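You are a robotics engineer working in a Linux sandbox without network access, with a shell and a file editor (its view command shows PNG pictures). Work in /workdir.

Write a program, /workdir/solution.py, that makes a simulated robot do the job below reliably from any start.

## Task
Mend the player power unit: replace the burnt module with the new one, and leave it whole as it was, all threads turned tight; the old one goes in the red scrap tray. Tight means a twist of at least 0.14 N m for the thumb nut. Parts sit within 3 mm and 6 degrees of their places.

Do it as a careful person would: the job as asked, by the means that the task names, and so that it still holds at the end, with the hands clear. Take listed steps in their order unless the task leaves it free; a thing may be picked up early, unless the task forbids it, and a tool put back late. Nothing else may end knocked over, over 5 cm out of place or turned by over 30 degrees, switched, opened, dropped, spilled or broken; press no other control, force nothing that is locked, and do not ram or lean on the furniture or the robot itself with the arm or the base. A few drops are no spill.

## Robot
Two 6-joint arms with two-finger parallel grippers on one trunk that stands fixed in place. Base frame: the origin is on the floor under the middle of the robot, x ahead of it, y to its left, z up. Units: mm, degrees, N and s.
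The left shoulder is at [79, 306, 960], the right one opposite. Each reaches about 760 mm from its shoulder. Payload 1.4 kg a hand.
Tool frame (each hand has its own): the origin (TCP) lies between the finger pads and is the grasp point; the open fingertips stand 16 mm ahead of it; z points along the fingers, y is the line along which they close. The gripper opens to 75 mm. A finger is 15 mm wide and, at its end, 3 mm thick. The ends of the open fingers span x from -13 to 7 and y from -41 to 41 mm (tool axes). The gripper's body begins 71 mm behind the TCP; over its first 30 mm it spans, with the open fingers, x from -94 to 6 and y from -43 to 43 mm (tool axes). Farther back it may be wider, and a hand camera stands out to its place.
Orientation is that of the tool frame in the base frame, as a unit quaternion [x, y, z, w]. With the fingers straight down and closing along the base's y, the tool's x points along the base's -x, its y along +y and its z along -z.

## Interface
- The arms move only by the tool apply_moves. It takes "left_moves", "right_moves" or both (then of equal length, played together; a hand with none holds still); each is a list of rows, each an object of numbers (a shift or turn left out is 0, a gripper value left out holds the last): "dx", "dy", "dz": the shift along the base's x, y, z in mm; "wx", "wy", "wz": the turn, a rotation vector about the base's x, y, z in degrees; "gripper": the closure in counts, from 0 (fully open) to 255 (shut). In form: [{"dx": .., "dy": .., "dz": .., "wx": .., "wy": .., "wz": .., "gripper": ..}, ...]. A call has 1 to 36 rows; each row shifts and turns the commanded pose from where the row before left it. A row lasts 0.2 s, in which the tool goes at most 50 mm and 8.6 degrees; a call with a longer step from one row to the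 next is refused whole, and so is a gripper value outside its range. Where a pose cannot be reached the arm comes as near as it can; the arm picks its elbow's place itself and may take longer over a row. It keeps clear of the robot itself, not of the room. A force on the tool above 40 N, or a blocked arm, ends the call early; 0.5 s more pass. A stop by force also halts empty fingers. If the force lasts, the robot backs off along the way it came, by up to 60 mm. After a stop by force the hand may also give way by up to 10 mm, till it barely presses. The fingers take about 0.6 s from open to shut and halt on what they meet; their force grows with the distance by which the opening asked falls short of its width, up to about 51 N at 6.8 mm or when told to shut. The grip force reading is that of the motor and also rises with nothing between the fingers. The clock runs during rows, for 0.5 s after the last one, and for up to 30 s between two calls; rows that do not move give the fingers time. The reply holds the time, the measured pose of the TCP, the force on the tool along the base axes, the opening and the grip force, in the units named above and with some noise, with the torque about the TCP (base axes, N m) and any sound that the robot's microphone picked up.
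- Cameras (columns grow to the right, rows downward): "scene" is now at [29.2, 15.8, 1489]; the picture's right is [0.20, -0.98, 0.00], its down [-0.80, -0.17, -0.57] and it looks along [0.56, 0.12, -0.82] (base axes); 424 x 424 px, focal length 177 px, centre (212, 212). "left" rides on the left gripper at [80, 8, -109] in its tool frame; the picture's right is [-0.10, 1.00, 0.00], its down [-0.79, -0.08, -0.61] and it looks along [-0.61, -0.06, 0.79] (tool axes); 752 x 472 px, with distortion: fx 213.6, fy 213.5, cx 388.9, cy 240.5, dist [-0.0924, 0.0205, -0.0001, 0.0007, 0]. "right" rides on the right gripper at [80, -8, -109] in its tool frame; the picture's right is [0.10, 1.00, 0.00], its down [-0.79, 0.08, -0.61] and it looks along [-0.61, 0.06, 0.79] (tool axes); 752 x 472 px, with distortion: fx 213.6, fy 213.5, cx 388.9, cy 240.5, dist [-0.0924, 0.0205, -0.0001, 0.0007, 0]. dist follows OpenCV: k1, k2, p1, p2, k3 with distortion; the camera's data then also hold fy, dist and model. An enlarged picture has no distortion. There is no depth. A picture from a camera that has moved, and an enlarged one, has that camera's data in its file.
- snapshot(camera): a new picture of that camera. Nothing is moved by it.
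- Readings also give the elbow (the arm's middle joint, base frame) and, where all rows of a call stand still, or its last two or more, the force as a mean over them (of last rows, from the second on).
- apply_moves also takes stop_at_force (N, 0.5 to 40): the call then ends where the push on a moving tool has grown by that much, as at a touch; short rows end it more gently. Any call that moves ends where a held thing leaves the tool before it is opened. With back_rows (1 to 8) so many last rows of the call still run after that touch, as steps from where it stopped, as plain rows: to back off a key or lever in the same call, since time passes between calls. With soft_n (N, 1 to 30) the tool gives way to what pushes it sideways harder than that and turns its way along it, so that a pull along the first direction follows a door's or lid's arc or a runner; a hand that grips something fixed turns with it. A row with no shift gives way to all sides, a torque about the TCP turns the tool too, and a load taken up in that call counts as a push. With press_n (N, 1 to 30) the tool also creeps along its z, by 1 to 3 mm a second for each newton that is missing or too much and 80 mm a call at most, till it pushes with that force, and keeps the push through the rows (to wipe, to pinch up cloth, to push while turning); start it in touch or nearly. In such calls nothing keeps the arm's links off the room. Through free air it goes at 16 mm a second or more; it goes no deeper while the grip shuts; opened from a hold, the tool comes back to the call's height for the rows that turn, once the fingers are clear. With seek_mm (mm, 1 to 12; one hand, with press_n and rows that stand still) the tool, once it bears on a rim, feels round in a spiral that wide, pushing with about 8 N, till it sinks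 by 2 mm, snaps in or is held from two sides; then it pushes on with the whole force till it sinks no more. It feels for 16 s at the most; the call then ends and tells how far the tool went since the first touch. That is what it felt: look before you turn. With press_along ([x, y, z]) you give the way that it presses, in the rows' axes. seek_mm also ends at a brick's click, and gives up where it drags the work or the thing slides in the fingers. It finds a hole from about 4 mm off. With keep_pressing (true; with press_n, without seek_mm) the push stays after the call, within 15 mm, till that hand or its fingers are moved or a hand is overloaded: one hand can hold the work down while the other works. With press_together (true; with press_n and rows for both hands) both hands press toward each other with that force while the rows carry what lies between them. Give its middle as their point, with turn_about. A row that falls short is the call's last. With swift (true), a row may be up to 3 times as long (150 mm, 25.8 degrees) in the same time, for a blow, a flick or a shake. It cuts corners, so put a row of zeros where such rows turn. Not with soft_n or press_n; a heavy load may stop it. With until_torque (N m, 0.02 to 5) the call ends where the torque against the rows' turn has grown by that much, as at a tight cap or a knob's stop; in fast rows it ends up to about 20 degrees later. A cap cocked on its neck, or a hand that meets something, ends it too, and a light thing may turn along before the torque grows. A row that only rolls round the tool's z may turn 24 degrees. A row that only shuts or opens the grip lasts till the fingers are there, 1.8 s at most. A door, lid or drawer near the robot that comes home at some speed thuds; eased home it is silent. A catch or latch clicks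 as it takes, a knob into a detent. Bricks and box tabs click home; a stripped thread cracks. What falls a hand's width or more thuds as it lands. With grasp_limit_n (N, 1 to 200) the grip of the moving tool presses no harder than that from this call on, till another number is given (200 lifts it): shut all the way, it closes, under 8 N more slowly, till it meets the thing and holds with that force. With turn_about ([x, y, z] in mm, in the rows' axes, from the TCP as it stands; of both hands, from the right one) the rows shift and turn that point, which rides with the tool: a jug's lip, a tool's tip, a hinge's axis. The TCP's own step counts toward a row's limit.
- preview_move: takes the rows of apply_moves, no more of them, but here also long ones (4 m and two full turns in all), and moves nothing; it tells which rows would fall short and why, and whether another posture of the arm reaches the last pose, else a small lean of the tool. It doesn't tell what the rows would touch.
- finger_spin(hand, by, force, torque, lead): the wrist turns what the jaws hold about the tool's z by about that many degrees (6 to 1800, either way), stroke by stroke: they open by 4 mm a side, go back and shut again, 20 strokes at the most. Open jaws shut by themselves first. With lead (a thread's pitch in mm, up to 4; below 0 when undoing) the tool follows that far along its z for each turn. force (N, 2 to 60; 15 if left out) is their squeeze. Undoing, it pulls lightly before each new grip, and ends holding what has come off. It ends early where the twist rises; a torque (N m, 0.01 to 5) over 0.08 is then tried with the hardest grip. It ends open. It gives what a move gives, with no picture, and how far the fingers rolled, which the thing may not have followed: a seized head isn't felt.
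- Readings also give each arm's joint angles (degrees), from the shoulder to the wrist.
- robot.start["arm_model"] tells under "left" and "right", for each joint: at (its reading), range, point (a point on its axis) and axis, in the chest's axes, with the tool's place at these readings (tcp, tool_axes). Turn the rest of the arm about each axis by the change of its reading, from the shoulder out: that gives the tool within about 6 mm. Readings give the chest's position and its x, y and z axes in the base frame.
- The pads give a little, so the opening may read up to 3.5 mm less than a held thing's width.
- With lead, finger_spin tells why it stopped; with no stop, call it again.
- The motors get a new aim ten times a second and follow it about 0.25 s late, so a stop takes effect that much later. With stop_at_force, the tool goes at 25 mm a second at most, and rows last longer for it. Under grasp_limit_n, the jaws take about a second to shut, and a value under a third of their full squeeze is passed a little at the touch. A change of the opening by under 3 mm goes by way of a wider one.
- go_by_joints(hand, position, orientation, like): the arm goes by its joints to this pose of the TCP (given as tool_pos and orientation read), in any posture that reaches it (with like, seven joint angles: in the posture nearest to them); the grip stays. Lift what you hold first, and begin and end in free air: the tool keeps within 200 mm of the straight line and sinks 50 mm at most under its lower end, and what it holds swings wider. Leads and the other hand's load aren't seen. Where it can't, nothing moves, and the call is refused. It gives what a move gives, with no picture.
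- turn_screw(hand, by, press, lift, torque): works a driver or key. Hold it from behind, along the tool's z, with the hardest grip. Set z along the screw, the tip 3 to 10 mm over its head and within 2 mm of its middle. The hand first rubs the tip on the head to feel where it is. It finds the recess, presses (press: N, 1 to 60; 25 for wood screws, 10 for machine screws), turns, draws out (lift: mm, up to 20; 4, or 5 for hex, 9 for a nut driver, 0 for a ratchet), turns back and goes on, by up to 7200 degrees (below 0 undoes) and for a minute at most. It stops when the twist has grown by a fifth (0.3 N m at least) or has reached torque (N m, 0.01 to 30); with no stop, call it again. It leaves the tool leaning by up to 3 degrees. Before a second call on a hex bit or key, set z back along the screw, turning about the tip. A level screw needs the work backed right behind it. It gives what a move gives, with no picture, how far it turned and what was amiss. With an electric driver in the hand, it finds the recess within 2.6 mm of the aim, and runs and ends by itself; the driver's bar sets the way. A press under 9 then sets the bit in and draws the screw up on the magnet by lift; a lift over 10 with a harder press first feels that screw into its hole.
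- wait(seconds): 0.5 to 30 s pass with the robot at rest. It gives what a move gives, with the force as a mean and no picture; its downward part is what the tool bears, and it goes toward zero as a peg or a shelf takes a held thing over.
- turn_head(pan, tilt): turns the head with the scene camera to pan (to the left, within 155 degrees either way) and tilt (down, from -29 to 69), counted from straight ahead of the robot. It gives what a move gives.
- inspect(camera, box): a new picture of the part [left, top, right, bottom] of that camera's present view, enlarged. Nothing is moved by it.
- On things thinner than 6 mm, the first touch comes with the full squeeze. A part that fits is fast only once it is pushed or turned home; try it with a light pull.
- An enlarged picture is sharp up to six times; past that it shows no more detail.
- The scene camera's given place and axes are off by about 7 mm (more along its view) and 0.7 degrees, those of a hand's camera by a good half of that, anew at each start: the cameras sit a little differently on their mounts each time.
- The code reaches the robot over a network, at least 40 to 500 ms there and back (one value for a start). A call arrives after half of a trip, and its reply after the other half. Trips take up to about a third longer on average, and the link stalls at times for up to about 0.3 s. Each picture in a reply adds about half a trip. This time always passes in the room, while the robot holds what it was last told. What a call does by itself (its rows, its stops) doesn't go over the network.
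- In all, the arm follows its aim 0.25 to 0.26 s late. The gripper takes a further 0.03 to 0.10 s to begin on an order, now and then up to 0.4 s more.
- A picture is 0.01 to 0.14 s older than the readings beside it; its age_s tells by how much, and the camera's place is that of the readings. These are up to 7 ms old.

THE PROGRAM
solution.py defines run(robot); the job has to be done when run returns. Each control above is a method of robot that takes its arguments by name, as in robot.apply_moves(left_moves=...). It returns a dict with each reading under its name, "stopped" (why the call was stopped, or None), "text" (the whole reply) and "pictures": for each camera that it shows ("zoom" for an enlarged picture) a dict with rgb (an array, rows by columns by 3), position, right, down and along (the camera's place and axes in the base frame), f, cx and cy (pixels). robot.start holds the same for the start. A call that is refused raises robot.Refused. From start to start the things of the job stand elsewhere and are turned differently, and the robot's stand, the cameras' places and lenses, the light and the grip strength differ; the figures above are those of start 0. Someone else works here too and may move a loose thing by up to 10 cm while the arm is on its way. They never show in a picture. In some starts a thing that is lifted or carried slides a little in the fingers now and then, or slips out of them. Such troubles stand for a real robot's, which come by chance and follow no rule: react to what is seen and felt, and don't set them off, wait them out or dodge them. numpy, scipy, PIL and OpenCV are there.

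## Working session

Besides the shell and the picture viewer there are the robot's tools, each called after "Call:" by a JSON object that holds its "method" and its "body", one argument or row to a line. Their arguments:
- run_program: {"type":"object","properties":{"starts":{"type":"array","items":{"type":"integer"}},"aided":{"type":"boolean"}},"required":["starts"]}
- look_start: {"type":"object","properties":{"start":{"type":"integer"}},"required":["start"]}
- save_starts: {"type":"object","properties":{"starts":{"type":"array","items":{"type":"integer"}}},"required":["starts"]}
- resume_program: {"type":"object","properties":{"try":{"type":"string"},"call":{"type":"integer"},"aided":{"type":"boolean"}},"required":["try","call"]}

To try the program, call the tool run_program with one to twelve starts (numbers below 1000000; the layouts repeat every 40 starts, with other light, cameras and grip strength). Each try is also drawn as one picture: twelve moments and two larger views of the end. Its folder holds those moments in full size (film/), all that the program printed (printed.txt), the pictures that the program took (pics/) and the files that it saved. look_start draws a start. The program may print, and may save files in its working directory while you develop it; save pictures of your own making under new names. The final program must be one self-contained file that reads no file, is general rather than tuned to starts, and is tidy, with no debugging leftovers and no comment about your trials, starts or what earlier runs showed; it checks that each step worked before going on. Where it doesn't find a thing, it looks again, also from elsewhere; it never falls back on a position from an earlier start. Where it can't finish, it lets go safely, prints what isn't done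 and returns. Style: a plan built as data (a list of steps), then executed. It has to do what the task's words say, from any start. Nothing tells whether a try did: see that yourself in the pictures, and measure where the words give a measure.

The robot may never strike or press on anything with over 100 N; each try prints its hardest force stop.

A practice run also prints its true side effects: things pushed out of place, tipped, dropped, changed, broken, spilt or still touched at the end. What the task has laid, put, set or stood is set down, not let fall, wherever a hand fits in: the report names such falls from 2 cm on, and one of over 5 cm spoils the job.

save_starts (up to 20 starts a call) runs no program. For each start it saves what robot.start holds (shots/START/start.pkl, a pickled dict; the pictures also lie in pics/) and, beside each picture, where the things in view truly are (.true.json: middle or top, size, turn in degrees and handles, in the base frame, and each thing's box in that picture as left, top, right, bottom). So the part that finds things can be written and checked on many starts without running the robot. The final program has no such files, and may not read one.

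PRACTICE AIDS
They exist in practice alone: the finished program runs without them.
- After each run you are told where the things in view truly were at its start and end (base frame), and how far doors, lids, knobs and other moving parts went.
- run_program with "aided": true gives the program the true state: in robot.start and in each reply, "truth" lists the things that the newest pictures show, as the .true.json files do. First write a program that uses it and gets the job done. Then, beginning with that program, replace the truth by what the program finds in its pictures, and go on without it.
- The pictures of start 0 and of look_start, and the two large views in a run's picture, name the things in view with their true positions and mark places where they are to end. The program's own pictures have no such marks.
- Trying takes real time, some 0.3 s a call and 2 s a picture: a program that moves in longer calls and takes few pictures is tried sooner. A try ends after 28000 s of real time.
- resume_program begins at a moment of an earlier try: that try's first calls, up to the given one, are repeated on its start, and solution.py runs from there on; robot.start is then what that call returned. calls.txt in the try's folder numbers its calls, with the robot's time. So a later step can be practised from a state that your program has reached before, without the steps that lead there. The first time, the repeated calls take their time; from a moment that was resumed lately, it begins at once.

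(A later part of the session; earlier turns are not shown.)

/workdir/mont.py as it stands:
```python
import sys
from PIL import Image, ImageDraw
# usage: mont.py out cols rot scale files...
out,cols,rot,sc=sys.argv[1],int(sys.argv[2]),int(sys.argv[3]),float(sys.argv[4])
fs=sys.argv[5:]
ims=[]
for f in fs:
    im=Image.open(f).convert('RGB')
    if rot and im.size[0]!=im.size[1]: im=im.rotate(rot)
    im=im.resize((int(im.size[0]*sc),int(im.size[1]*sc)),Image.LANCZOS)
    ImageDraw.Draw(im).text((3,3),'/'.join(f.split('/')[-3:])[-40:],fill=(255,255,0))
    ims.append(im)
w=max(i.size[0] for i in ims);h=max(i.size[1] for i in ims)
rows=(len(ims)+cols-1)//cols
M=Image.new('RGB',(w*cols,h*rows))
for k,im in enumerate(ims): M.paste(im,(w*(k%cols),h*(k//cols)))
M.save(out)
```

```bash
cd /workdir; cat src/70_planner.py src/80_hands.py
```

```text
# ---------------------------------------------------------------- choosing ways, grips and places

class Obstacles:
    """Convex solids with their poses, and balls (x, y, z, radius)."""

    def __init__(self, solids, balls=((0, 0, -1e3, 0),)):
        most = max(len(solid.planes) for solid, _ in solids)
        self.planes = np.stack([np.resize(solid.planes @ inv(T), (most, 4)) for solid, T in solids])
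        self.balls = np.array(balls, float)

    def clearance(self, body):
        to_solids = (self.planes[..., :3] @ body[:, :3].T + self.planes[..., 3:]).max(1).min(0)
        to_balls = (distance.cdist(self.balls[:, :3], body[:, :3]) - self.balls[:, 3:]).min(0)
        return (np.minimum(to_solids, to_balls) - body[:, 3]).min()


def outline_at(thing, T):
    return np.c_[apply(T, thing.outline), np.zeros(len(thing.outline))]


def lying_at(thing, x, y, z, R):
    """The pose with this turn whose middle is over x, y and whose lowest corner is at z."""
    middle = R @ thing.middle
    return pose((x - middle[0], y - middle[1], z - lowest(thing, pose(R=R))), R)


def lean_of(T):
    """How far the fingers lean ahead, about the line along which they close."""
    return np.degrees(np.arctan2(-T[2, 0], -T[2, 2]))


def hand_yaw(T):
    return np.degrees(np.arctan2(-T[0, 1], T[1, 1]))


def holding_pose(arm, unit):
    """Closed fingertips on the transformer, the hand low and on its side, out of the other's way."""
    point = apply(unit, TRANSFORMER)
    return downward(*point, arm.heading(point), 62) @ flat(0, 0, -16, -90)


def both_ways(*values):
    return [0] + [value * side for value in values for side in (1, -1)]


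DETOURS = ((0, 0), (50, 0), (0, 60), (50, 60), (0, 120), (100, 120))    # toward the base, and to the left
RESTS = (np.eye(3), rot(x=90), rot(x=-90))              # upright, or on either long side
Grasp = namedtuple("Grasp", "arm grip width held")      # grip: tool in the thing's frame; held: thing in the tool's


class Planner:
    ROOM = 22.0                         # kept round the hand on its way
    SPARE = 14.0                        # by which the fingers open wider than a thing
    HOVER = 32.0

    def __init__(self, bench):
        self.bench, self.world = bench, bench.world

    def obstacles(self, arm, *without):
        other = next(other for other in self.bench.arms.values() if other is not arm)
        solids = self.bench.solids(self.bench.held_by(arm), *without) + [(self.bench.top, self.world.bench())]
        return Obstacles(solids, other.body(other.tool(), other.opening()))

    def route(self, arm, goal, opening):
        """Poses on the lowest way to the goal that leaves room, or else on the one that leaves most."""
        start, held, obstacles = arm.tool(), self.bench.held_by(arm), self.obstacles(arm)

        def room(T):
            body = arm.body(T, opening)
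            return obstacles.clearance(np.r_[body, outline_at(held, T @ held.place)] if held else body)
        ends = [(T[:3, 3], room(T)) for T in (start, goal)]

        def lack(A, B):
            """By how much the room on a leg falls short; near the ends less is asked."""
            poses = arm.sweep(A, B, step=14, turn=9)
            if min(map(arm.margin, poses)) < min(0, arm.margin(start)) - 2:
                return np.inf
            rooms = np.array([room(T) for T in poses])
            wanted = [min(self.ROOM, *(gap + 0.2 * norm(T[:3, 3] - at) - 3 for at, gap in ends)) for T in poses]
            return max(0, max(wanted - rooms)) if rooms.min() > min(0, ends[0][1]) - 3 else np.inf

        def gates(T, level):
            poses = [arm.raised(shifted(T, dy=aside), level, inward) for inward, aside in DETOURS]
            return sorted(((lack(T, gate), gate) for gate in poses), key=lambda option: option[0])[:4]

        def ways():
            for rise in (0, 20, 45, 80, 130):
                level = max(start[2, 3], goal[2, 3]) + rise
                for (first, A), (last, B) in product(gates(start, level), gates(goal, level)):
                    if max(first, last) < best[0]:
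                        yield max(first, lack(A, B), last), [start, A, B, goal]
        best = np.inf, None
        for way in ways():
            best = min(best, way, key=lambda option: option[0])
            if best[0] < 1:
                break
        if best[1] is None:
            raise Setback(f"no clear way for the {arm.name} arm")
        legs = [(A, B) for A, B in zip(best[1], best[1][1:]) if max(apart(A, B)) > 0.5]
        return [T for A, B in legs for T in arm.sweep(A, B) + [B]][:-1] or [goal]

    def fits(self, arm, T, opening, obstacles, room=1.5):
        """Whether the hand can stand at this pose and come to it from above."""
        return arm.margin(T) > 3 and all(obstacles.clearance(arm.body(shifted(T, dz=dz), opening)) > room
                                         for dz in (0, 12, self.HOVER))

    def viewpoint(self, arm, point):
        """A pose from which the hand's camera looks down on this point."""
        obstacles, heading = self.obstacles(arm), arm.heading(point)
        options = product(range(0, 200, 25), (0, 10, 20, 30), both_ways(30, 60), (110, 150, 200))
        for back, lean, turn, height in sorted(options, key=lambda o: o[0] + 2 * o[1] + abs(o[2]) + o[3]):
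            T = downward(*(point + rot(z=heading) @ (-back, 0, height)), heading + turn, lean)
            if self.fits(arm, T, 50, obstacles, self.ROOM):
                return T
        raise Setback(f"the {arm.name} hand cannot get a view of the place")

    def usual_grasp(self, arm, thing, T, obstacles, room=1.5):
        """The grip with which the thing is fitted, if the hand can take it so at this pose."""
        if tilt_of(T) > 10:
            return None
        grips = [thing.grip_pose(turn) for turn in thing.turns]
        for grip in sorted(grips, key=lambda grip: abs(wrap(hand_yaw(T @ grip) - arm.heading(T[:3, 3])))):
            if self.fits(arm, T @ grip, thing.grip.width + self.SPARE, obstacles, room):
                return Grasp(arm, grip, thing.grip.width, inv(grip))
        return None

    def grasps(self, thing, rest):
        """Grips from which the thing can be set down as rest says, the plainest first."""
        T, options = self.bench.pose(thing), []
        point = apply(T, thing.middle) + UP * (thing.size[np.abs(T[2, :3]).argmax()] / 2 - thing.grip.depth)
        for axis, side in product((1, 0), (1, -1)):
            across = side * T[:3, axis]
            if abs(across[2]) > 0.6 or abs(rest[2, axis]) > 0.5 or thing.size[axis] > 66:
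                continue
            ahead = np.cross(across, UP) / norm(np.cross(across, UP))
            square = pose(point, np.c_[-ahead, across, np.cross(-ahead, across)])
            for lean in range(-30, 46, 5):
                true = square @ pose(R=rot(y=-lean)) @ PINCH
                then = lean_of(pose(R=rest) @ inv(T) @ true)
                strain = max(then - 40, -25 - then, 0)
                for skew, tilt, lift in product(both_ways(10, 20), both_ways(6, 12), (0, 2, 4)) if strain <= 25 else ():
                    cost = abs(lean - 12) + 3 * strain + 1.2 * abs(skew) + 1.6 * abs(tilt) + 6 * lift + 4 * (axis == 0)
                    options.append((cost, true, rot(z=skew) @ rot(*(tilt * ahead)), lift, thing.size[axis]))
        obstacles = {arm: self.obstacles(arm, thing) for arm in self.bench.arms.values()}
        options.sort(key=lambda option: option[0])
        for room, (_, true, R, lift, width) in product((1.5, -1), options):
            tool = shifted(turned(true, R, point), dz=lift)
            for arm in obstacles:
                if self.fits(arm, tool, min(width + self.SPARE, 75), obstacles[arm], room):
                    yield Grasp(arm, inv(T) @ tool, width, inv(shifted(true, dz=lift)) @ T)

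    def free_cells(self, near):
        """Points of the strip along the bench's edge, the nearest first."""
        right = -150 if self.bench.leaflet is None else self.bench.leaflet[1, 3] + 60
        cells = np.mgrid[self.bench.edge + 30:self.bench.edge + FREE_DEPTH:18, right:640:18].reshape(2, -1).T
        return cells[np.argsort(np.linalg.norm(cells - near, axis=1))]

    def spots(self, arm, thing, rest, cells, level=0.0, room=16.0):
        """Ways to set the held thing down, as its pose at rest and the tool's; from a small slant it rights itself."""
        held, width = thing.place, thing.width
        obstacles, others = self.obstacles(arm, thing), Obstacles(self.bench.solids(thing))
        z, edge = self.world.bench()[2, 3] + level, self.bench.edge
        plain = pose(R=rest) @ inv(held)
        tips = [tip for tip in both_ways(10, 20) if -33 < lean_of(plain) + tip < 50 and abs(plain[2, 1]) < 0.35]
        cells = [(x, y) for x, y in cells if others.clearance(np.array([(x, y, z + 8, 0)])) > 6]
        for tip, (x, y) in product(tips, cells):
            for turn in both_ways(20, 40, 60, 80, 100):
                R = rot(z=arm.heading((x, y)) + turn - hand_yaw(plain))
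                tool = lying_at(thing, x, y, z, R @ rot(*(-tip * plain[:3, 1])) @ rest) @ inv(held)
                if arm.margin(tool) < 4:
                    continue
                T = lying_at(thing, x, y, z, R @ rest)
                outline = outline_at(thing, shifted(T, dz=level and room))
                inside = level or edge + 18 < outline[:, 0].min() and outline[:, 0].max() < edge + FREE_DEPTH + 10
                if inside and others.clearance(outline) >= room - 0.1 and self.fits(arm, tool, width + self.SPARE, obstacles):
                    yield T, tool

    def parking(self, arm, thing, taker, near):
        """The tool's pose that stands the thing where the taker's usual grip can get it, or None."""
        obstacles = Obstacles(self.bench.solids(thing) + [(self.bench.top, self.world.bench())])
        cells = [cell for cell in self.free_cells(near) if norm(cell - taker.linkage.base[:2]) < 540]
        return next((tool for room in (24, 12) for T, tool in self.spots(arm, thing, np.eye(3), cells, room=room)
                     if all(self.usual_grasp(taker, thing, T @ flat(dx, 0, 0, yaw), obstacles, 2.5)
                            for dx, yaw in ((0, 0), (5, 8), (-5, -8)))), None)

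    def halfway(self, arm, thing, taker):
        """The tool's pose that lays the thing as near to the taker as it can, upright or else on its side, or None."""
        cells = self.free_cells(taker.linkage.base[:2] + (380, 0))
        return next((tool for rest in RESTS for _, tool in self.spots(arm, thing, rest, cells)), None)

    def tray_spot(self, arm, thing):
        """The tool's pose that lays the held thing on the tray's floor, or None."""
        tray = self.bench.pose(self.bench.things["tray"])
        cells = apply(tray, sorted(product(both_ways(8, 16), both_ways(8, 16), [0]), key=norm))[:, :2]
        return next((tool for rest in RESTS for _, tool in self.spots(arm, thing, rest, cells, TRAY_FLOOR, 6)), None)

    def slide(self, goal):
        """Poses through which the closed unit can be slid to the goal without touching anything, or None."""
        start, cover, arm = self.world.unit(), self.bench.things["cover"], self.bench.arms["left"]
        parts = self.bench.unit_parts()
        others, obstacles = Obstacles(self.bench.solids(*parts)), self.obstacles(arm, *parts)

        def room(T):
            return others.clearance(outline_at(cover, T))
        wanted = min(14, room(start) - 2, max(room(goal) - 2, 0))
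        for via in (blend(start, goal, 0.5), pose(goal[:3, 3], start[:3, :3]), pose(start[:3, 3], goal[:3, :3]),
                    shifted(start, dy=50), shifted(goal, dy=50), shifted(blend(start, goal, 0.5), dy=90)):
            way = [blend(A, B, share) for A, B in ((start, via), (via, goal)) for share in np.linspace(0, 1, 9)]
            if all(room(T) > wanted and apply(T, cover.corners)[:, 0].min() > self.bench.edge - 25
                   and self.fits(arm, T @ cover.seat.place @ self.knob_grip(start, goal), 44, obstacles) for T in way):
                return [via, goal]
        return None

    def way_home(self, home):
        """A way for the unit to where it stood, or as near to it as there is room."""
        offsets = sorted(product(both_ways(12, 24), repeat=2), key=norm)
        way = next(filter(None, (self.slide(shifted(home, *offset)) for offset in offsets)), None)
        if way is None:
            raise Setback("there is no clear way back for the power unit")
        return way

    def knob_grip(self, *units):
        """The grip on the cover's knob with the least lean that reaches the unit at all these poses."""
        cover, arm = self.bench.things["cover"], self.bench.arms["left"]
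        grips = [cover.grip_pose(lean=lean) for lean in (15, 20, 25, 30, 35)]
        return next((grip for grip in grips if all(arm.margin(T @ cover.seat.place @ grip) > 6 for T in units)), grips[-1])

    def working_place(self):
        """A way for the unit to a place where the left hand stands upright over both nuts and the right can hold it."""
        unit, (left, right), things = self.world.unit(), self.bench.arms.values(), self.bench.things
        others = Obstacles(self.bench.solids(*self.bench.unit_parts()))
        x = np.clip(min(unit[0, 3], 440), self.bench.edge + 65, None)
        options = sorted(product(both_ways(15, 30), both_ways(15, 30, 45, 60, 80, 100), both_ways(10, 20)),
                         key=lambda change: norm(change * np.array([1.5, 1, 2])))
        for room, (dx, dy, turn) in product((30, 14, 4), options):
            T = flat(x + dx, 225 + dy, unit[2, 3], turn - 95)
            nuts = [apply(T, (stud, 0, 70)) for stud in STUDS]
            if (self.bench.edge + 55 < T[0, 3] < self.bench.edge + FREE_DEPTH - 50
                    and all(left.margin(downward(*nut, left.heading(nut) + yaw)) > 3 for nut in nuts for yaw in (-100, 0, 100))
                    and right.margin(holding_pose(right, T)) > 3 and others.clearance(outline_at(things["cover"], T)) > room
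                    and others.clearance(right.body(holding_pose(right, T), 0)) > 6):
                way = self.slide(T)
                if way:
                    return way
        raise Setback("there is no room to work on the power unit")


# ---------------------------------------------------------------- handling things

REST = {"left": downward(240, 430, 985, 35, 10), "right": downward(200, -350, 985, -12, 10)}
SQUEEZE = 7.0                           # the fingers are told to shut this much tighter than a thing is wide
GIVE = 4.5                              # on a thing, they do not read more than this under its width
ASIDE = {"cover": (20, 330), "clamp": (70, 160), "heat sink": (70, 210)}    # where parts wait, from the unit


class Hands:
    """Looking for things, taking them and setting them down."""

    def __init__(self, robot):
        self.link = Link(robot)
        self.bench = Workbench(self.link)
        self.planner, self.world, self.things = Planner(self.bench), self.bench.world, self.bench.things
        self.left, self.right = self.bench.arms.values()
        self.holding = False            # the right hand holds the unit down

    def travel(self, arm, goal, opening=None):
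        way = self.planner.route(arm, goal, arm.opening() if opening is None else opening)
        arm.follow(way, opening=opening, swift=True)

    def stand_back(self, arm):
        if arm is self.right and self.holding:
            self.holding = False
            arm.push(0)
            arm.shift(dz=50)
        if apart(arm.tool(), REST[arm.name])[0] > 30:
            self.travel(arm, REST[arm.name])

    def overview(self):
        """The head camera's pictures, with both arms out of its way."""
        for arm in (self.right, self.left):
            self.stand_back(arm)
        return self.bench.scene_views()

    def other(self, arm):
        return self.right if arm is self.left else self.left

    def look_from_above(self, arm, point):
        """A wide picture of the bench round a point."""
        if abs(point[1]) < 200 or arm is self.right:
            self.stand_back(self.other(arm))
        self.travel(arm, self.planner.viewpoint(arm, point), None if self.bench.held_by(arm) else 50)
        return arm.look(apply(pose(point), np.c_[circle(0, 0, 140), np.zeros(20)]))

    def nearer(self, point):
        return min(self.left, self.right, key=lambda arm: norm(point[:2] - arm.linkage.base[:2]))

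    def search(self, thing, arm=None):
        """Find a loose thing from close by: where it last was, where the head camera sees it, then all along the bench."""
        bench = self.bench
        last = bench.pose(thing)[:3, 3] if thing.on else thing.last_known

        def shows_at(point):
            viewer = arm or self.nearer(point)
            point = np.r_[point[:2], self.world.bench()[2, 3]]
            if not bench.find(thing, [self.look_from_above(viewer, point)], point):
                return False
            if apart(bench.pose(thing), pose(point))[0] > 70:
                self.look_from_above(viewer, bench.pose(thing)[:3, 3])
            view = viewer.look(around(bench.pose(thing), thing.corners, 30))
            return bench.find(thing, [view], bench.pose(thing)[:3, 3]) and bench.see(viewer, thing)

        if last is not None and shows_at(last):
            return
        if bench.find(thing, self.overview(), last) and shows_at(bench.pose(thing)[:3, 3]):
            return
        arm = None
        if not any(shows_at(np.array([bench.edge + depth, y, 0])) for depth in (190, 90) for y in range(-200, 560, 150)):
            raise Setback(f"the {thing.name} is not to be found")

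    def lose(self, thing, why):
        self.bench.forget(thing)
        raise Setback(f"the {thing.name} {why}")

    def close_in(self, arm, thing, grip, width):
        """Bring the open fingers round a thing, looking on the way down."""
        bench = self.bench

        def aim(height):
            return shifted(bench.pose(thing) @ grip, dz=height)
        planned = aim(0)
        self.travel(arm, aim(Planner.HOVER), min(width + Planner.SPARE, 75))
        for height in (12, 0):
            if thing.on == "unit":
                bench.see_unit(arm)
            elif not bench.see(arm, thing) and height > 10:
                self.lose(thing, "does not show where it lay")
            if np.greater(apart(planned, aim(0)), (18, 14)).any():
                raise Setback(f"the {thing.name} is not where it was taken to be")
            arm.settle(aim(height), 2 if height > 10 else 1.2)

    def shut_on(self, arm, thing, width):
        if not width - GIVE < arm.grip(width - SQUEEZE) < width + 2.5:
            raise Setback(f"the fingers closed to {arm.opening():.1f} mm on the {thing.name}, which is {width:.0f} wide")

    def in_hand(self, arm, thing):
        """Whether the thing shows in the fingers; a setback if they have closed on nothing."""
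        if arm.opening() < thing.width - GIVE:
            self.lose(thing, "has slipped out of the fingers")
        return self.bench.see(arm, thing) or self.bench.see(arm, thing, np.multiply(HELD, 3))

    def pick(self, thing, grasp):
        arm, grip, width, held = grasp
        self.close_in(arm, thing, grip, width)
        self.shut_on(arm, thing, width)
        thing.on, thing.place, thing.width = arm.name, held, width
        arm.shift(dz=16 + 3 * thing.weight)
        self.in_hand(arm, thing)

    def set_down(self, arm, thing, tool):
        """Lower the held thing till it is borne, and let go."""
        self.travel(arm, shifted(tool, dz=18))
        before = thing.place
        if self.in_hand(arm, thing):
            if np.greater(apart(before, thing.place), (6, 10)).any():
                raise Setback(f"the {thing.name} has moved in the fingers")
            arm.line(shifted(tool @ before @ inv(thing.place), dz=5))
        if not any(arm.sink(7) > 3 for _ in range(6)):
            raise Setback(f"nothing bears the {thing.name}")
        arm.push(0.5)
        self.let_go(arm, thing, "bench")

    def let_go(self, arm, thing, on):
        self.bench.put(thing, on)
        arm.grip(min(thing.width + Planner.SPARE, 75))
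        arm.shift(dz=Planner.HOVER + 4)

    def lay_down(self, arm, thing, tool):
        """Set the held thing down, if a spot was found for it, and look how it lies."""
        if tool is None:
            raise Setback(f"there is no free spot for the {thing.name}")
        self.set_down(arm, thing, tool)
        if not self.bench.see(arm, thing):
            self.search(thing, arm)

    def hand_over(self, arm, thing, taker):
        """Lay the held thing where the taker gets a better grip on it."""
        offset = ASIDE.get(thing.name, (-10, 160)) if arm is taker is self.left else (0, -170)
        tool = self.planner.parking(arm, thing, taker, self.world.unit()[:2, 3] + offset)
        self.lay_down(arm, thing, self.planner.halfway(arm, thing, taker) if tool is None else tool)

    def pick_up(self, thing, taker):
        """Take a thing from the bench: by the taker's usual grip if it can, else by any that brings it nearer to that."""
        if thing.on is None or thing.seen_by not in self.bench.arms:
            self.search(thing)
        T = self.bench.pose(thing)
        self.stand_back(self.other(taker))
        grasp = self.planner.usual_grasp(taker, thing, T, self.planner.obstacles(taker, thing))
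        if grasp is None:
            self.stand_back(taker)
            grasp = next((grasp for rest in RESTS for grasp in self.planner.grasps(thing, rest)), None)
        if grasp is None:
            raise Setback(f"neither hand can get at the {thing.name}")
        self.pick(thing, grasp)

    def fetch(self, thing, taker):
        """Get a thing into the taker's usual grip, by way of the bench as often as it takes."""
        for _ in range(8):
            arm = self.bench.arms.get(thing.on)
            if arm is None:
                self.pick_up(thing, taker)
            elif arm is taker and self.in_hand(arm, thing) and any(
                    np.less(apart(thing.grip_pose(turn) @ thing.place, np.eye(4)), (7, 17)).all() for turn in thing.turns):
                return
            else:
                self.hand_over(arm, thing, taker)
        raise Setback(f"the {thing.name} does not come into a good grip")

    def hold_unit(self):
        """The right hand's closed fingertips hold the open unit down by its transformer."""
        arm = self.right
        if self.holding:
            return

        def aim(height):
            return shifted(holding_pose(arm, self.world.unit()), dz=height)
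        self.travel(arm, arm.raised(aim(0), aim(95)[2, 3], 40), 40)
        self.bench.see_fingers(arm)
        self.bench.see_unit(arm)
        self.travel(arm, aim(40), 1)
        self.bench.see_unit(arm)
        arm.settle(aim(8), 2)
        self.holding = True
        arm.sink(14)
        for force in (2, 5):
            arm.push(force)
            if np.greater(np.abs((inv(self.world.unit()) @ (arm.tool() - aim(2.5)))[:3, 3]), (10, 13, 4)).any():
                raise Setback("the right hand does not bear on the transformer")

    def withdraw(self, arm):
        """Ease off, let go of all that is not carried, and come up into free air."""
        thing = self.bench.held_by(arm)
        if thing and arm.opening() < thing.width - GIVE:
            self.bench.forget(thing)
        if arm.lead.any():
            arm.push(0)
        if arm is self.right:
            self.holding = False
        if arm.reading("gripper_force") > 5 and arm.opening() > 3 and not self.bench.held_by(arm):
            arm.grip(min(arm.opening() + Planner.SPARE, 75))
        T = arm.tool()
        if T[2, 3] < self.world.bench()[2, 3] + 100:
            arm.line(arm.raised(T, T[2, 3] + 35))
```

```bash
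cd /workdir; cat src/85_job.py src/90_run.py dev/core.py dev/harness.py
```

```text
# ---------------------------------------------------------------- the steps of the job

STROKE = 200.0                          # degrees that the wrist turns a nut at a time
PITCH = 0.8
GAZES = ((12, 55), (24, 49), (2, 60), (12, 44))         # pan and tilt of the head


class Job(Hands):
    """Each step reads the state that it finds, so that it can be begun again after a setback."""

    def __init__(self, robot):
        super().__init__(robot)
        self.home = None                # where the unit stood
        self.gazes = cycle(GAZES)

    def recover(self):
        for arm in (self.left, self.right):
            self.withdraw(arm)
        if not self.bench.unit_found:
            self.locate_unit()

    def locate_unit(self):
        """Find the unit with the head camera, from another angle each time, then look at it from close by."""
        bench, arm = self.bench, self.left
        pan, tilt = next(self.gazes)
        self.link.call("turn_head", pan=pan, tilt=tilt)
        views = self.overview()
        bench.find_unit(views)
        bench.find_fixtures(views[-1])
        empty = not bench.held_by(arm)
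        self.travel(arm, self.planner.viewpoint(arm, apply(self.world.unit(), (0, 0, 30))), 50 if empty else None)
        if empty:
            bench.see_fingers(arm)
        bench.see_unit(arm)
        return views

    def note_loose(self, views):
        """Note where the things stand that the unit and the hands have to keep clear of."""
        for thing in (self.things[name] for name in ("tray", "pad", "new module")):
            if thing.on in (None, "bench"):
                self.bench.find(thing, [views[1], views[0], views[2]])

    def survey(self):
        views = self.locate_unit()
        self.bench.find_fixtures(views[-1])
        self.note_loose(views)

    def slide_unit(self, way):
        """Slide the closed unit by the cover's knob, bearing part of its weight."""
        arm, cover, world = self.left, self.things["cover"], self.world
        self.close_in(arm, cover, self.planner.knob_grip(world.unit(), way[-1]), cover.grip.width)
        self.shut_on(arm, cover, cover.grip.width)
        hold = inv(world.unit()) @ arm.tool()
        if self.home is None:
            self.home = world.unit()
        try:
            arm.push(-2.5)
            for T in way:
                arm.line(T @ hold, step=10, down=-2.5)
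            arm.push(0)
        finally:
            T = arm.tool() @ inv(hold)
            world.state[World.UNIT] = *T[:2, 3], yaw_of(T)
            world.loosen(World.UNIT, (3, 3, 2))
        arm.grip(cover.grip.width + Planner.SPARE)
        arm.shift(dz=Planner.HOVER)
        self.bench.see_unit(arm)
        if np.greater(apart(world.unit(), way[-1]), (15, 8)).any():
            raise Setback("the power unit has not come along")

    def draw_near(self):
        self.slide_unit(self.planner.working_place())

    def put_back(self):
        self.note_loose(self.overview())
        self.slide_unit(self.planner.way_home(self.home))

    def nut_pose(self, T, turn):
        """The tool upright round a nut at this pose, turned by that much from the middle of the wrist's range."""
        return flat(*T[:3, 3], self.left.heading(T[:3, 3]) + turn) @ self.things[NUTS[0]].grip_pose()

    def see_nut(self, nut):
        """How high the nut stands over its seat."""
        self.world.loosen(World.UNIT, (1.5, 1.5, 1))
        self.bench.see_unit(self.left)
        if not self.bench.see(self.left, nut, (0.5, 0.5, 2, 1, 1, 0.1)):
            raise Setback(f"the {nut.name} does not show on its stud")
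        return nut.place[2, 3] - nut.seat.place[2, 3]

    def turn_nut(self, nut, strokes):
        """Strokes of the wrist; counted below zero they screw the nut on."""
        way = np.sign(strokes)
        for _ in range(abs(strokes)):
            self.left.settle(self.nut_pose(self.bench.pose(nut), -way * STROKE / 2), 1.5)
            arc = [self.nut_pose(self.bench.pose(nut), way * turn) for turn in np.linspace(-STROKE / 2, STROKE / 2, 10)]
            loaded = [shifted(T, dz=min(0, 2.5 * way)) for T in arc[1:]]
            self.left.follow([nut.grip.width - 2.5, *loaded, arc[-1], nut.grip.width + 10, *arc[-2::-1]], swift=True)
            nut.place = shifted(nut.place, dz=way * PITCH * STROKE / 360)

    def unscrew(self, name):
        nut, arm = self.things[name], self.left
        if nut.on == "unit":
            self.close_in(arm, nut, inv(self.bench.pose(nut)) @ self.nut_pose(self.bench.pose(nut), -STROKE / 2), nut.grip.width)
            self.see_nut(nut)
            for strokes in (3, 3, 3, 2, 1, 1):
                self.turn_nut(nut, strokes)
                self.see_nut(nut)
            arm.settle(self.nut_pose(self.bench.pose(nut), -STROKE / 2), 1)
            self.draw_off(nut)
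        self.lay_aside(nut)

    def draw_off(self, thing):
        """Pull the thing straight up off the unit, no harder than it takes."""
        arm = self.left
        self.shut_on(arm, thing, thing.grip.width)
        held, start = inv(arm.tool()) @ self.bench.pose(thing), arm.tool()

        def rise():
            return arm.tool()[2, 3] - start[2, 3]
        for pull in (3, 4.5, 6, 7.5, 9) if thing.seat.snaps else ():
            arm.push(-pull)
            if rise() > 3:
                break
        for height in (11, thing.seat.lift + 4):
            arm.line(shifted(start, dz=height), step=6, down=-thing.weight)
            if rise() < height - 6:
                arm.line(start, step=6, down=0)
                raise Setback(f"the {thing.name} does not come off")
        thing.on, thing.place, thing.width, arm.lead = arm.name, held, thing.grip.width, np.zeros(6)
        self.world.loosen(World.UNIT, (1, 1, 1))
        self.in_hand(arm, thing)

    def lay_aside(self, thing):
        """Leave the thing on the bench, clear of the unit."""
        for _ in range(4):
            if thing.on is None:
                self.search(thing)
            if thing.on == "bench":
                unit = Obstacles([(solid, self.bench.pose(part)) for part in self.bench.unit_parts() for solid in part.solids])
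                if unit.clearance(outline_at(thing, self.bench.pose(thing))) > 7:
                    return
                self.pick_up(thing, self.left)
            self.hand_over(self.bench.arms[thing.on], thing, self.left)
        raise Setback(f"the {thing.name} does not lie clear of the unit")

    def free(self, thing):
        """Take a part that sits on the unit into the left hand."""
        inside = thing.name != "cover"
        if inside and not self.holding:
            self.stand_back(self.left)
            self.hold_unit()
        self.close_in(self.left, thing, thing.grip_pose(lean=25 if inside else None), thing.grip.width)
        self.draw_off(thing)

    def take_off(self, name):
        thing = self.things[name]
        if thing.on == "unit":
            self.free(thing)
        self.lay_aside(thing)

    def in_tray(self, thing):
        """Whether the thing lies in the tray, as a fresh look at the tray shows."""
        bench, tray = self.bench, self.things["tray"]
        if not (tray.on and bench.see(bench.arms[thing.seen_by], tray)):
            self.search(tray)
        return (np.abs(apply(inv(bench.pose(tray)) @ bench.pose(thing), thing.middle)) < (40, 36, 22)).all()

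    def scrap(self, name):
        thing, tray = self.things[name], self.things["tray"]
        if thing.on == "unit":
            self.free(thing)
        self.stand_back(self.right)
        for _ in range(4):
            if thing.on is None or thing.on == "bench" and thing.seen_by == "scene":
                self.search(thing)
            if thing.on == "bench":
                if self.in_tray(thing):
                    return
                self.pick_up(thing, self.left)
            arm = self.bench.arms[thing.on]
            self.search(tray, arm)
            tool = self.planner.tray_spot(arm, thing)
            if tool is None:
                self.hand_over(arm, thing, self.other(arm))
                self.pick_up(thing, self.other(arm))
                continue
            self.travel(arm, shifted(tool, dz=30))
            if not self.bench.see(arm, tray):
                self.lose(tray, "does not show where it stood")
            self.lay_down(arm, thing, tool)
        raise Setback(f"the {thing.name} does not lie in the tray")

    def over_seat(self, thing, height):
        """The tool's pose that brings the held thing that high over its seat."""
        seat = self.world.unit() @ thing.seat.place
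        usual = self.nut_pose(seat, STROKE / 2) if thing.name in NUTS else seat @ thing.grip_pose()
        poses = [seat @ flat(0, 0, height, turn) @ inv(thing.place) for turn in thing.turns]
        return min(poses, key=lambda T: apart(T, usual)[1])

    def off_seat(self, thing):
        """How far the thing is from its seat, along the unit's axes."""
        return (inv(self.world.unit()) @ self.bench.pose(thing))[:3, 3] - thing.seat.place[:3, 3]

    def offer(self, thing):
        """Bring the held thing just over its mate, looking at both on the way down."""
        arm, bench, seat = self.left, self.bench, thing.seat
        self.travel(arm, self.over_seat(thing, seat.lift + 12))
        bench.see_unit(arm)
        if not self.in_hand(arm, thing):
            raise Setback(f"the {thing.name} does not show in the fingers")
        arm.settle(self.over_seat(thing, seat.entry + 9), 1.5)
        bench.see_unit(arm)
        bench.see(arm, thing)
        arm.settle(self.over_seat(thing, seat.entry + 2), 0.7)

    def lower_onto(self, thing):
        """Lower the offered thing till it is borne; gives how high over its seat it then stands."""
        for _ in range(int(thing.seat.entry / 4) + 4):
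            if self.left.sink(4) > 3 + 2.5 * thing.weight:
                break
        return self.off_seat(thing)[2]


# ---------------------------------------------------------------- the plan

PLAN = [
    ("survey",),
    ("draw_near",),
    ("unscrew", "left nut"),
    ("unscrew", "right nut"),
    ("take_off", "cover"),
    ("take_off", "clamp"),
    ("take_off", "heat sink"),
    ("scrap", "burnt module"),
]
ATTEMPTS = 6


def carry_out(job, step):
    """Whether the step was done, in one of several attempts."""
    for attempt in range(ATTEMPTS):
        try:
            if attempt:
                job.recover()
            getattr(job, step[0])(*step[1:])
            return True
        except Setback as setback:
            print(f"{' '.join(step)}: {setback}")
    return False
"""loads the program's sources, plus dev helpers"""
import glob,pickle,os,json,time
for _f in sorted(glob.glob('/workdir/src/[0-9]*.py')): exec(compile(open(_f).read(),_f,'exec'))
np.set_printoptions(suppress=True,precision=2,linewidth=170)
def load(f): return pickle.load(open(f if f.endswith('pkl') else f+'.pkl','rb'))
def keep(view,name,world=None,**more):
    cv2.imwrite(name+'.png',view.rgb[...,::-1])
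    pic=dict(rgb=view.rgb,f=view.focal,cx=view.centre[0]+.5,cy=view.centre[1]+.5,position=view.given[:3,3],right=view.given[:3,0],down=view.given[:3,1],along=view.given[:3,2])
    pickle.dump(dict(pic=pic,camera=view.camera,C=None if world is None else world.camera(view),U=None if world is None else world.unit(),state=None if world is None else world.state,**more),open(name+'.pkl','wb'))
def box_points(T,x0,x1,y0,y1,z0,z1): return apply(T,[(x,y,z) for x in(x0,x1) for y in(y0,y1) for z in(z0,z1)])
def draw(view,items,f=None,sc=1.5):
    im=cv2.resize(view.rgb[...,::-1].copy(),None,fx=sc,fy=sc,interpolation=cv2.INTER_CUBIC)
    for shape,T,*bl in items:
        e=shape.visible(T,*bl)
        for u in view.project(apply(T,e[:,0])):
            if np.abs(u).max()<5000: cv2.circle(im,tuple(int(x) for x in (u+.5)*sc),1,(0,255,0),-1)
    if view.camera!='scene': im=np.ascontiguousarray(im[::-1,::-1])
    if f: cv2.imwrite(f,im)
    return im
def sheet(ims,cols,f='/workdir/v.png',sc=1):
    h=max(i.shape[0] for i in ims); w=max(i.shape[1] for i in ims); rows=-(-len(ims)//cols); M=np.zeros((rows*h,cols*w,3),np.uint8)
    for k,i in enumerate(ims): M[k//cols*h:k//cols*h+i.shape[0],k%cols*w:k%cols*w+i.shape[1]]=i
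    cv2.imwrite(f,cv2.resize(M,None,fx=sc,fy=sc,interpolation=cv2.INTER_AREA))
def rectify(view,T,z,x0,x1,y0,y1,s,grid=10):
    X,Y=np.meshgrid(np.arange(x0,x1,1/s),np.arange(y1,y0,-1/s))
    uv=view.project(apply(T,np.stack([X,Y,X*0+z],-1))).astype(np.float32)
    im=cv2.remap(view.rgb[...,::-1].copy(),uv[...,0],uv[...,1],cv2.INTER_CUBIC)
    if grid:
        for x in range(int(np.ceil(x0/grid))*grid,int(x1),grid):
            u=int(round((x-x0)*s)); im[::4,u]=(0,255,0); cv2.putText(im,str(x),(u+1,12),0,.4,(0,255,255))
        for y in range(int(np.ceil(y0/grid))*grid+grid,int(y1),grid):
            v=int(round((y1-y)*s)); im[v,::4]=(0,255,0); cv2.putText(im,str(y),(1,v-2),0,.4,(0,255,255))
    return im
def brief(arm,tag=''):
    r=arm.link.readings; h=arm.name; T=inv(arm.world.unit())@arm.tool()
    extra=[l for l in r['text'].split('\n') if not l.startswith(('t:','left_','right_','chest','head pan','left joints','right joints','stops so','stopped in'))]
    print(tag,'t',r['t'],h[0],'U',T[:3,3],rotvec(T[:3,:3]@np.diag([-1,1,-1])).round(1),'F',r[h+'_contact_force'],'M',r[h+'_ft_torque'],'op',r[h+'_opening'],r[h+'_gripper_force'],(r['stopped'] or '')[:70],extra or '')
def tell(truth,*names):
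    for t in truth or []:
        if any(n in t['name'] for n in names): print('   ',t['name'],t.get('centre'),t.get('yaw'),t.get('tilt'),t.get('foot_top_z'),{k:v for k,v in t.items() if k not in('name','centre','size','yaw','tilt','foot_top_z','box')} or '')
class Spy:
    """keeps the newest truth"""
    def __init__(s,robot): s._r=robot; s.start=robot.start; s.Refused=robot.Refused; s.truth=robot.start.get('truth'); s.calls=0
    def __getattr__(s,n):
        f=getattr(s._r,n)
        def g(**k):
            r=f(**k); s.calls+=1
            if r.get('truth'): s.truth=r['truth']
            return r
        return g
"""runs the plan with logging, state dumps per step and resume"""
from core import *
import core, traceback, sys
LOG=open('log.txt','a',buffering=1)
def log(*a): print(*a,file=LOG)
def plain(v):
    if isinstance(v,(list,tuple)): return all(plain(x) for x in v)
    if isinstance(v,(dict,set)): return all(plain(x) for x in (v.values() if isinstance(v,dict) else v))
    return v is None or isinstance(v,(np.ndarray,np.generic,float,int,str,bool))
def objects(job):
    o=dict(job=job,bench=job.bench,world=job.world,left=job.left,right=job.right); o.update(job.things); return o
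STATIC={'size','mark','grip','seat','turns','corners','middle','outline','name','mounts'}
def dump(job,f,**more): pickle.dump(dict(objs={n:{k:v for k,v in o.__dict__.items() if k not in STATIC and plain(v)} for n,o in objects(job).items()},**more),open(f,'wb'))
def both(*a): log('!!!!!',*a); print(*a)
core.print=both
class Dev:
    def __init__(s,robot,resume=None):
        s.r=Spy(robot); first=robot.start; s.step=0; s.n=0
        if first['t']>0:
            d=load(resume); s.r.start=load(d['start']); s.startfile=d['start']
        else:
            s.startfile=os.getcwd()+'/start.pkl'; pickle.dump(first,open(s.startfile,'wb'))
        s.job=job=Job(s.r)
        if first['t']>0:
            job.link.readings=first; s.step=d['step']; s.r.calls=d['calls']
            for n,o in objects(job).items(): o.__dict__.update(d['objs'].get(n,{}))
        s.patch()
    def t(s): return '%5.1f #%d'%(s.job.link.readings['t'],s.r.calls)
    def patch(s):
        job=s.job; w=job.world; b=job.bench; search,learn,call=w.search,w.learn,job.link.call
        names={id(t.shape):t.name for t in job.things.values()}
        def search2(view,shape,parent,local,slack,blockers=()):
            t0=time.time(); f=search(view,shape,parent,local,slack,blockers); s.n+=1; nm=names.get(id(shape),'fingers')
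            E=inv(w.camera(view))@parent(w.state)@local; d=twist(inv(E)@f.pose); tag='v%03d_%s'%(s.n,nm.replace(' ',''))
            log(s.t(),tag,view.camera[0],'sc %.2f n %d'%(f.score,f.count),'d',d[:3].round(1),d[3:].round(1),'%.1fs'%(time.time()-t0))
            back=inv(w.camera(view)); cv2.imwrite(tag+'.jpg',draw(view,[(shape,f.pose,[(x,back@T) for x,T in blockers])],sc=1))
            pickle.dump(dict(png=cv2.imencode('.png',view.rgb)[1],f=view.focal,c=view.centre,given=view.given,camera=view.camera,C=w.camera(view),E=E,fit=tuple(f),U=w.unit(),blockers=[(x,back@T) for x,T in blockers],truth=s.r.truth),open(tag+'.pkl','wb'))
            return f
        w.search=search2
        po=b.pick_out
        def po2(view,thing,near=None,rises=None):
            t0=time.time(); T=po(view,thing,near,rises); s.n+=1; tag='v%03d_find_%s'%(s.n,thing.name.replace(' ',''))
            log(s.t(),tag,view.camera[0],None if T is None else (apply(T,thing.middle).round(0),'yaw %.0f tilt %.0f'%(yaw_of(T),tilt_of(T))),'%.1fs'%(time.time()-t0))
            cv2.imwrite(tag+'.jpg',draw(view,[] if T is None else [(thing.shape,inv(w.camera(view))@T)],sc=1))
            pickle.dump(dict(png=cv2.imencode('.png',view.rgb)[1],f=view.focal,c=view.centre,given=view.given,camera=view.camera,C=w.camera(view),U=w.unit(),truth=s.r.truth),open(tag+'.pkl','wb'))
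            return T
        b.pick_out=po2
        def call2(name,**k):
            r=call(name,**k)
            if name in('apply_moves','finger_spin','wait'):
                arm=job.right if 'right_moves' in k or k.get('hand')=='right' else job.left; h=arm.name; T=inv(w.unit())@arm.tool()
                fr=sys._getframe(1); st=[]
                while fr and len(st)<9:
                    if fr.f_code.co_name not in('call','follow','line','<genexpr>','call2') and 'src' in fr.f_code.co_filename: st.append(fr.f_code.co_name)
                    fr=fr.f_back
                extra=[l for l in r['text'].split('\n') if not l.startswith(('t:','left_','right_','chest','head pan','left joints','right joints','stops so','stopped in'))]
                log(s.t(),h[0],'<'.join(st[:2]),'U',(T@inv(PINCH))[:3,3].round(1),'F',r[h+'_contact_force'],'op',r[h+'_opening'],('lead %.1f'%(arm.linkage.forward(arm.joints()+arm.lead)-arm.linkage.forward(arm.joints()))[2,3] if arm.lead.any() else ''),(r['stopped'] or ''),extra or '')
            return r
        job.link.call=call2
    def save(s,tag=None):
        dump(s.job,'state%s.pkl'%(s.step if tag is None else tag),step=s.step,calls=s.r.calls,start=s.startfile)
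    def go(s,upto=99,tries=1):
        job=s.job
        while s.step<min(upto,len(PLAN)):
            step=PLAN[s.step]; s.save(); log('=====',s.step,step,s.t()); t0=time.time()
            try:
                if tries>1: ok=carry_out(job,step)
                else: getattr(job,step[0])(*step[1:]); ok=True
            except Exception as e:
                ok=False; log(traceback.format_exc()); print('step',s.step,step,s.t(),repr(e)[:200])
            if not ok: s.save('_fail'); return False
            s.step+=1
        s.save(); log('===== end',s.step,s.t()); print('reached step',s.step,s.t()); return True
```

```bash
cd /workdir; cat runs/031_start0/log.txt | cut -c1-260 | head -150
```

```text
608.7 #335 l travel<close_in U [-137.8   92.6   46.4] F [-0.5, 0.7, -0.2] op 38.9   
608.7 #336 v001_heatsink l sc 0.99 n 197 d [-1.4  2.3 -2.6] [0.4 0.3 0. ] 2.7s
613.2 #337 l settle<close_in U [-139.2   89.7   23.4] F [-0.3, -0.1, 0.8] op 38.9   
613.2 #338 v002_heatsink l sc 1.00 n 202 d [ 0.  -0.3 -0.2] [ 0.  -0.2  0. ] 2.4s
617.6 #339 l settle<close_in U [-136.7   90.8   11.2] F [2.6, 0.3, 0.1] op 38.9   
618.6 #340 l settle<close_in U [-139.7   91.1   10.3] F [-0.3, -0.5, 0.1] op 38.9   
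620.5 #341 l grip<shut_on U [-139.7   90.8   10.8] F [0.0, 0.7, -0.1] op 24.0   
621.7 #342 l shift<pick U [-139.1   89.1   23.4] F [-0.1, 0.4, 0.2] op 24.0   
621.7 #343 v003_heatsink l sc 1.00 n 175 d [0.1 0.  1.3] [ 0.1 -0.2  0.1] 0.5s
621.7 #344 v004_heatsink l sc 0.99 n 175 d [-0.1  0.   0.2] [0.  0.1 0. ] 0.5s
628.8 #345 l travel<offer U [-21.   -4.9  71.6] F [-0.3, -0.2, -0.2] op 24.0   
628.8 #346 v005_case l sc 0.92 n 282 d [0.7 1.1 0.3] [ 0.2 -0.  -0.1] 1.4s
628.8 #347 v006_heatsink l sc 0.99 n 172 d [-0.1 -0.1 -0.3] [0.6 0.  0.6] 0.5s
633.4 #348 l settle<offer U [-21.   -7.7  43.2] F [-2.4, 0.2, -0.5] op 24.0   
634.4 #349 l settle<offer U [-19.4  -4.6  46.1] F [-0.8, 0.9, -0.1] op 24.0   
634.4 #350 v007_case l sc 0.88 n 302 d [ 0.7 -0.1  0.5] [ 0.1 -0.  -0. ] 0.2s
634.4 #351 v008_heatsink l sc 0.98 n 178 d [0.4 0.1 0.3] [-0.1  0.1 -0.2] 0.5s
637.4 #352 l settle<offer U [-19.7  -4.4  40.2] F [0.5, -0.5, 2.9] op 24.0   
638.4 #353 l settle<offer U [-18.1  -4.7  39.8] F [-0.9, 0.5, 1.6] op 24.0   
639.4 #354 l settle<offer U [-19.1  -4.8  40.1] F [0.1, 0.8, 1.0] op 24.0   
640.5 #355 l settle<offer U [-19.1  -4.7  40. ] F [0.0, -0.3, 2.5] op 24.0   
641.5 #356 l settle<offer U [-19.7  -5.   39.9] F [-0.7, 0.0, 1.3] op 24.0   
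642.5 #357 l settle<offer U [-20.   -4.9  40. ] F [-0.1, -0.1, 1.0] op 24.0   
643.6 #358 l settle<offer U [-20.4  -4.5  40. ] F [-1.1, 0.1, -0.4] op 24.0   
===== offered heat sink 643.6 #358 [-0.09  1.42  6.47]
644.8 #359 l sink<lower_onto U [-20.   -4.4  39.5] F [0.3, -0.4, 4.7] op 24.0   
5.970235777866492 [0.31 1.53 5.97]
646.5 #360 l push U [-18.6  -4.5  39.8] F [-0.6, 0.4, 3.7] op 24.0 lead -4.8  
2 [1.76 1.37 6.27]
647.9 #361 l push U [-18.4  -5.   39.3] F [-1.1, -0.2, 5.8] op 24.0 lead -9.6  
4 [1.96 0.96 5.76]
649.4 #362 l push U [-18.3  -4.4  40. ] F [1.6, 0.6, 2.9] op 24.0 lead -1.2  
650.7 #363 l grip<let_go U [-19.9  -8.3  35.6] F [-2.6, 0.8, -0.5] op 39.1 lead -1.9  
652.4 #364 l shift<let_go U [-19.6  -8.2  69.5] F [2.0, 0.2, -0.9] op 39.1   
652.4 #365 v009_case l sc 0.90 n 369 d [-0.5  0.2  0.1] [0.1 0.  0. ] 0.2s
652.4 #366 v010_heatsink l sc 0.84 n 202 d [-4.1 -1.1  0.8] [ 0.1 -6.7  1.3] 1.1s
True [-1.88  0.41  7.25] [ 0.14 -6.63  1.05]
===== in 652.4 #366
!!!!!     power unit case [465.0, 238.0, 780.0] -93.0 0 [750.0, 811.0] 
!!!!!     heat sink [461.0, 256.0, 784.0] -92.0 12 [774.0, 794.0] 
!!!!!     heat sink clamp [525.0, 404.0, 759.0] 12.0 0 [750.0, 768.0] 
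659.0 #367 l travel<close_in U [-173.7   51.8   49.8] F [-1.1, -0.2, 1.2] op 24.7   
659.0 #368 v011_clamp l sc 1.00 n 118 d [-1.8  1.4 -0.5] [0.2 0.4 0.3] 1.1s
662.0 #369 l settle<close_in U [-170.8   51.8   28.7] F [0.1, 0.0, 0.1] op 24.7   
662.0 #370 v012_clamp l sc 1.00 n 116 d [ 0.1 -1.6 -0.1] [-0.  -0.1 -0.2] 0.6s
664.5 #371 l settle<close_in U [-171.5   52.4   14.3] F [0.6, 0.6, 0.1] op 24.7   
665.5 #372 l settle<close_in U [-170.6   52.3   17.9] F [1.6, 0.4, -1.5] op 24.7   
666.7 #373 l grip<shut_on U [-170.6   52.3   17.8] F [0.6, -1.4, 0.5] op 10.6   
668.0 #374 l shift<pick U [-170.3   52.    33.2] F [0.6, 0.7, -0.2] op 10.6   
668.0 #375 v013_clamp l sc 1.00 n 61 d [ 0.3  0.1 -0. ] [-0.2 -0.5  0.1] 0.1s
668.0 #376 v014_clamp l sc 1.00 n 61 d [ 0.1  0.  -0.1] [ 0.1 -0.1 -0. ] 0.1s
674.2 #377 l travel<offer U [-19.6  -5.3  81.5] F [-0.8, -0.1, 0.0] op 10.6   
674.2 #378 v015_case l sc 0.95 n 323 d [0.4 0.7 0.2] [ 0.1 -0.  -0. ] 1.2s
674.2 #379 v016_clamp l sc 0.89 n 57 d [-0.1 -0.4 -0.2] [ 0.7 -1.5  0.2] 0.3s
678.2 #380 l settle<offer U [-19.2  -5.6  62.2] F [0.2, 0.3, 0.1] op 10.6   
678.2 #381 v017_case l sc 0.95 n 280 d [-0.1 -0.1  0.1] [0.  0.1 0. ] 0.1s
678.2 #382 v018_clamp l sc 0.83 n 53 d [ 0.8 -0.1  0.4] [-0.4  1.3 -0.1] 0.3s
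681.0 #383 l settle<offer U [-20.4  -6.2  55.1] F [1.8, -0.3, 0.5] op 10.6   
682.0 #384 l settle<offer U [-21.   -7.   54.9] F [1.5, -0.5, -0.6] op 10.6   
683.0 #385 l settle<offer U [-21.   -5.6  56.3] F [0.1, 1.1, -0.3] op 10.6   
===== offered clamp 683.0 #385 [-0.16 -0.22  9.94]
684.2 #386 l sink<lower_onto U [-20.7  -4.3  53.9] F [-0.4, 0.1, 0.5] op 10.6   
685.5 #387 l sink<lower_onto U [-21.8  -4.6  52.4] F [0.3, 1.0, 3.4] op 10.6   
5.96220407935823 [-0.99  0.93  5.96]
686.9 #388 l push U [-22.1  -5.6  50.9] F [0.6, -0.2, 1.3] op 10.6 lead -4.9  
2 [-1.28 -0.12  4.55]
688.3 #389 l push U [-22.1  -5.5  50.5] F [-0.6, -0.6, 2.8] op 10.6 lead -9.7  
4 [-1.25  0.02  4.06]
689.7 #390 l push U [-22.6  -5.6  49.7] F [1.1, 0.4, 4.6] op 10.6 lead -14.4  
6 [-1.75 -0.06  3.28]
691.1 #391 l push U [-21.8  -5.7  49.3] F [0.1, 0.4, 7.0] op 10.6 lead -19.1  
8 [-0.93 -0.13  2.88]
692.5 #392 l push U [-21.8  -6.1  48.6] F [-1.5, 0.3, 9.3] op 10.6 lead -25.9  
11 [-0.74 -0.56  2.2 ]
694.0 #393 l push U [-21.6  -6.4  47.9] F [-1.1, 1.4, 12.6] op 10.6 lead -32.6  
14 [-0.48 -0.87  1.53]
695.4 #394 l push U [-21.4  -5.6  49.5] F [-0.9, 0.8, 2.9] op 10.6 lead -1.2  
696.6 #395 l grip<let_go U [-21.8  -5.8  48.7] F [0.1, 0.0, 0.5] op 24.9 lead -2.8  
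698.2 #396 l shift<let_go U [-20.9  -5.1  84.5] F [-0.9, 0.7, -1.5] op 24.9   
698.2 #397 v019_case l sc 0.89 n 369 d [-0.5  0.2  0.2] [ 0.  -0.   0.1] 0.2s
698.2 #398 v020_clamp l sc 0.96 n 72 d [-0.4 -0.   0.6] [-0.9 -1.4 -0.5] 0.3s
True [-0.7  -0.08  3.76] [-0.53 -2.45 -0.08]
===== in 698.2 #398
!!!!!     power unit case [465.0, 238.0, 780.0] -93.0 0 [750.0, 811.0] 
!!!!!     heat sink clamp [460.0, 258.0, 792.0] -93.0 3 [781.0, 803.0] 
704.0 #399 l travel<close_in U [-331.2   10.2   82.3] F [-0.1, 0.2, 1.0] op 58.3   
704.0 #400 v021_cover l sc 0.99 n 588 d [-5.9 -3.9 -0.7] [-0.2  0.3  0.5] 1.6s
707.5 #401 l settle<close_in U [-332.4    9.8   61.6] F [0.3, 1.0, 0.0] op 58.3   
707.5 #402 v022_cover l sc 0.99 n 531 d [ 0.3 -0.  -0.5] [-0.1 -0.1 -0. ] 1.3s
710.5 #403 l settle<close_in U [-330.3    9.    47.2] F [0.4, 0.3, 0.7] op 58.3   
711.5 #404 l settle<close_in U [-332.     7.8   47. ] F [0.8, 0.7, 0.0] op 58.3   
713.2 #405 l grip<shut_on U [-332.5    8.2   46.6] F [-0.1, -0.7, 2.3] op 43.8   
714.5 #406 l shift<pick U [-328.3    3.4   57.6] F [-0.4, -0.7, -0.9] op 43.8   
714.5 #407 v023_cover l sc 0.99 n 509 d [0.  0.5 1.5] [ 0.1 -0.  -0.1] 0.5s
714.5 #408 v024_cover l sc 1.00 n 508 d [-0.   0.1  0.1] [0. 0. 0.] 0.6s
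721.4 #409 l travel<offer U [ -3.5  -0.4 131.2] F [-0.6, -0.5, -1.2] op 43.4   
721.4 #410 v025_case l sc 0.89 n 118 d [1.7 2.1 0.7] [ 0.3 -0.1 -0.1] 1.4s
721.4 #411 v026_cover l sc 0.98 n 521 d [-0.  -0.2 -5.3] [ 0.4 -0.   0.1] 0.6s
726.2 #412 l settle<offer U [-1.   0.5 84.1] F [-1.5, -0.2, -1.0] op 43.4   
726.2 #413 v027_case l sc 0.00 n 0 d [0.4 3.5 2.2] [ 0.5 -0.   0. ] 0.1s
726.2 #414 v028_case l sc 0.61 n 79 d [ 0.5 -7.6 -0.4] [-0.1  0.  -0.1] 1.0s
726.2 #415 v029_case l sc 0.51 n 71 d [ 3.  -3.7 -0.1] [-0.   0.   0.2] 2.0s
Traceback (most recent call last):
  File "solution.py", line 10, in run
    j.offer(t); d.save('_offered'+name[:3]); log('===== offered',name,d.t(),j.off_seat(t))
    ~~~~~~~^^^
  File "/workdir/src/85_job.py", line 214, in offer
    bench.see_unit(arm)
    ~~~~~~~~~~~~~~^^^^^
  File "/workdir/src/60_bench.py", line 90, in see_unit
    raise Setback("the power unit does not show where it stood")
core.Setback: the power unit does not show where it stood
```

```bash
cd /workdir; python3 mont.py v.png 2 0 1.0 runs/031_start0/v005_case.jpg runs/031_start0/v007_case.jpg runs/031_start0/v008_heatsink.jpg runs/031_start0/v009_case.jpg runs/031_start0/v010_heatsink.jpg runs/031_start0/v020_clamp.jpg; ls runs/031_start0/pics | head -50
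```

```text
382_zoom.json
382_zoom.png
384_zoom.json
384_zoom.png
386_zoom.json
386_zoom.png
391_zoom.json
391_zoom.png
392_zoom.json
392_zoom.png
395_zoom.json
395_zoom.png
396_zoom.json
396_zoom.png
399_zoom.json
399_zoom.png
400_zoom.json
400_zoom.png
414_zoom.json
414_zoom.png
415_zoom.json
415_zoom.png
417_zoom.json
417_zoom.png
419_zoom.json
419_zoom.png
425_zoom.json
425_zoom.png
426_zoom.json
426_zoom.png
428_zoom.json
428_zoom.png
429_zoom.json
429_zoom.png
431_zoom.json
431_zoom.png
432_zoom.json
432_zoom.png
448_zoom.json
448_zoom.png
449_zoom.json
449_zoom.png
451_zoom.json
451_zoom.png
453_zoom.json
453_zoom.png
458_zoom.json
458_zoom.png
459_zoom.json
459_zoom.png
```

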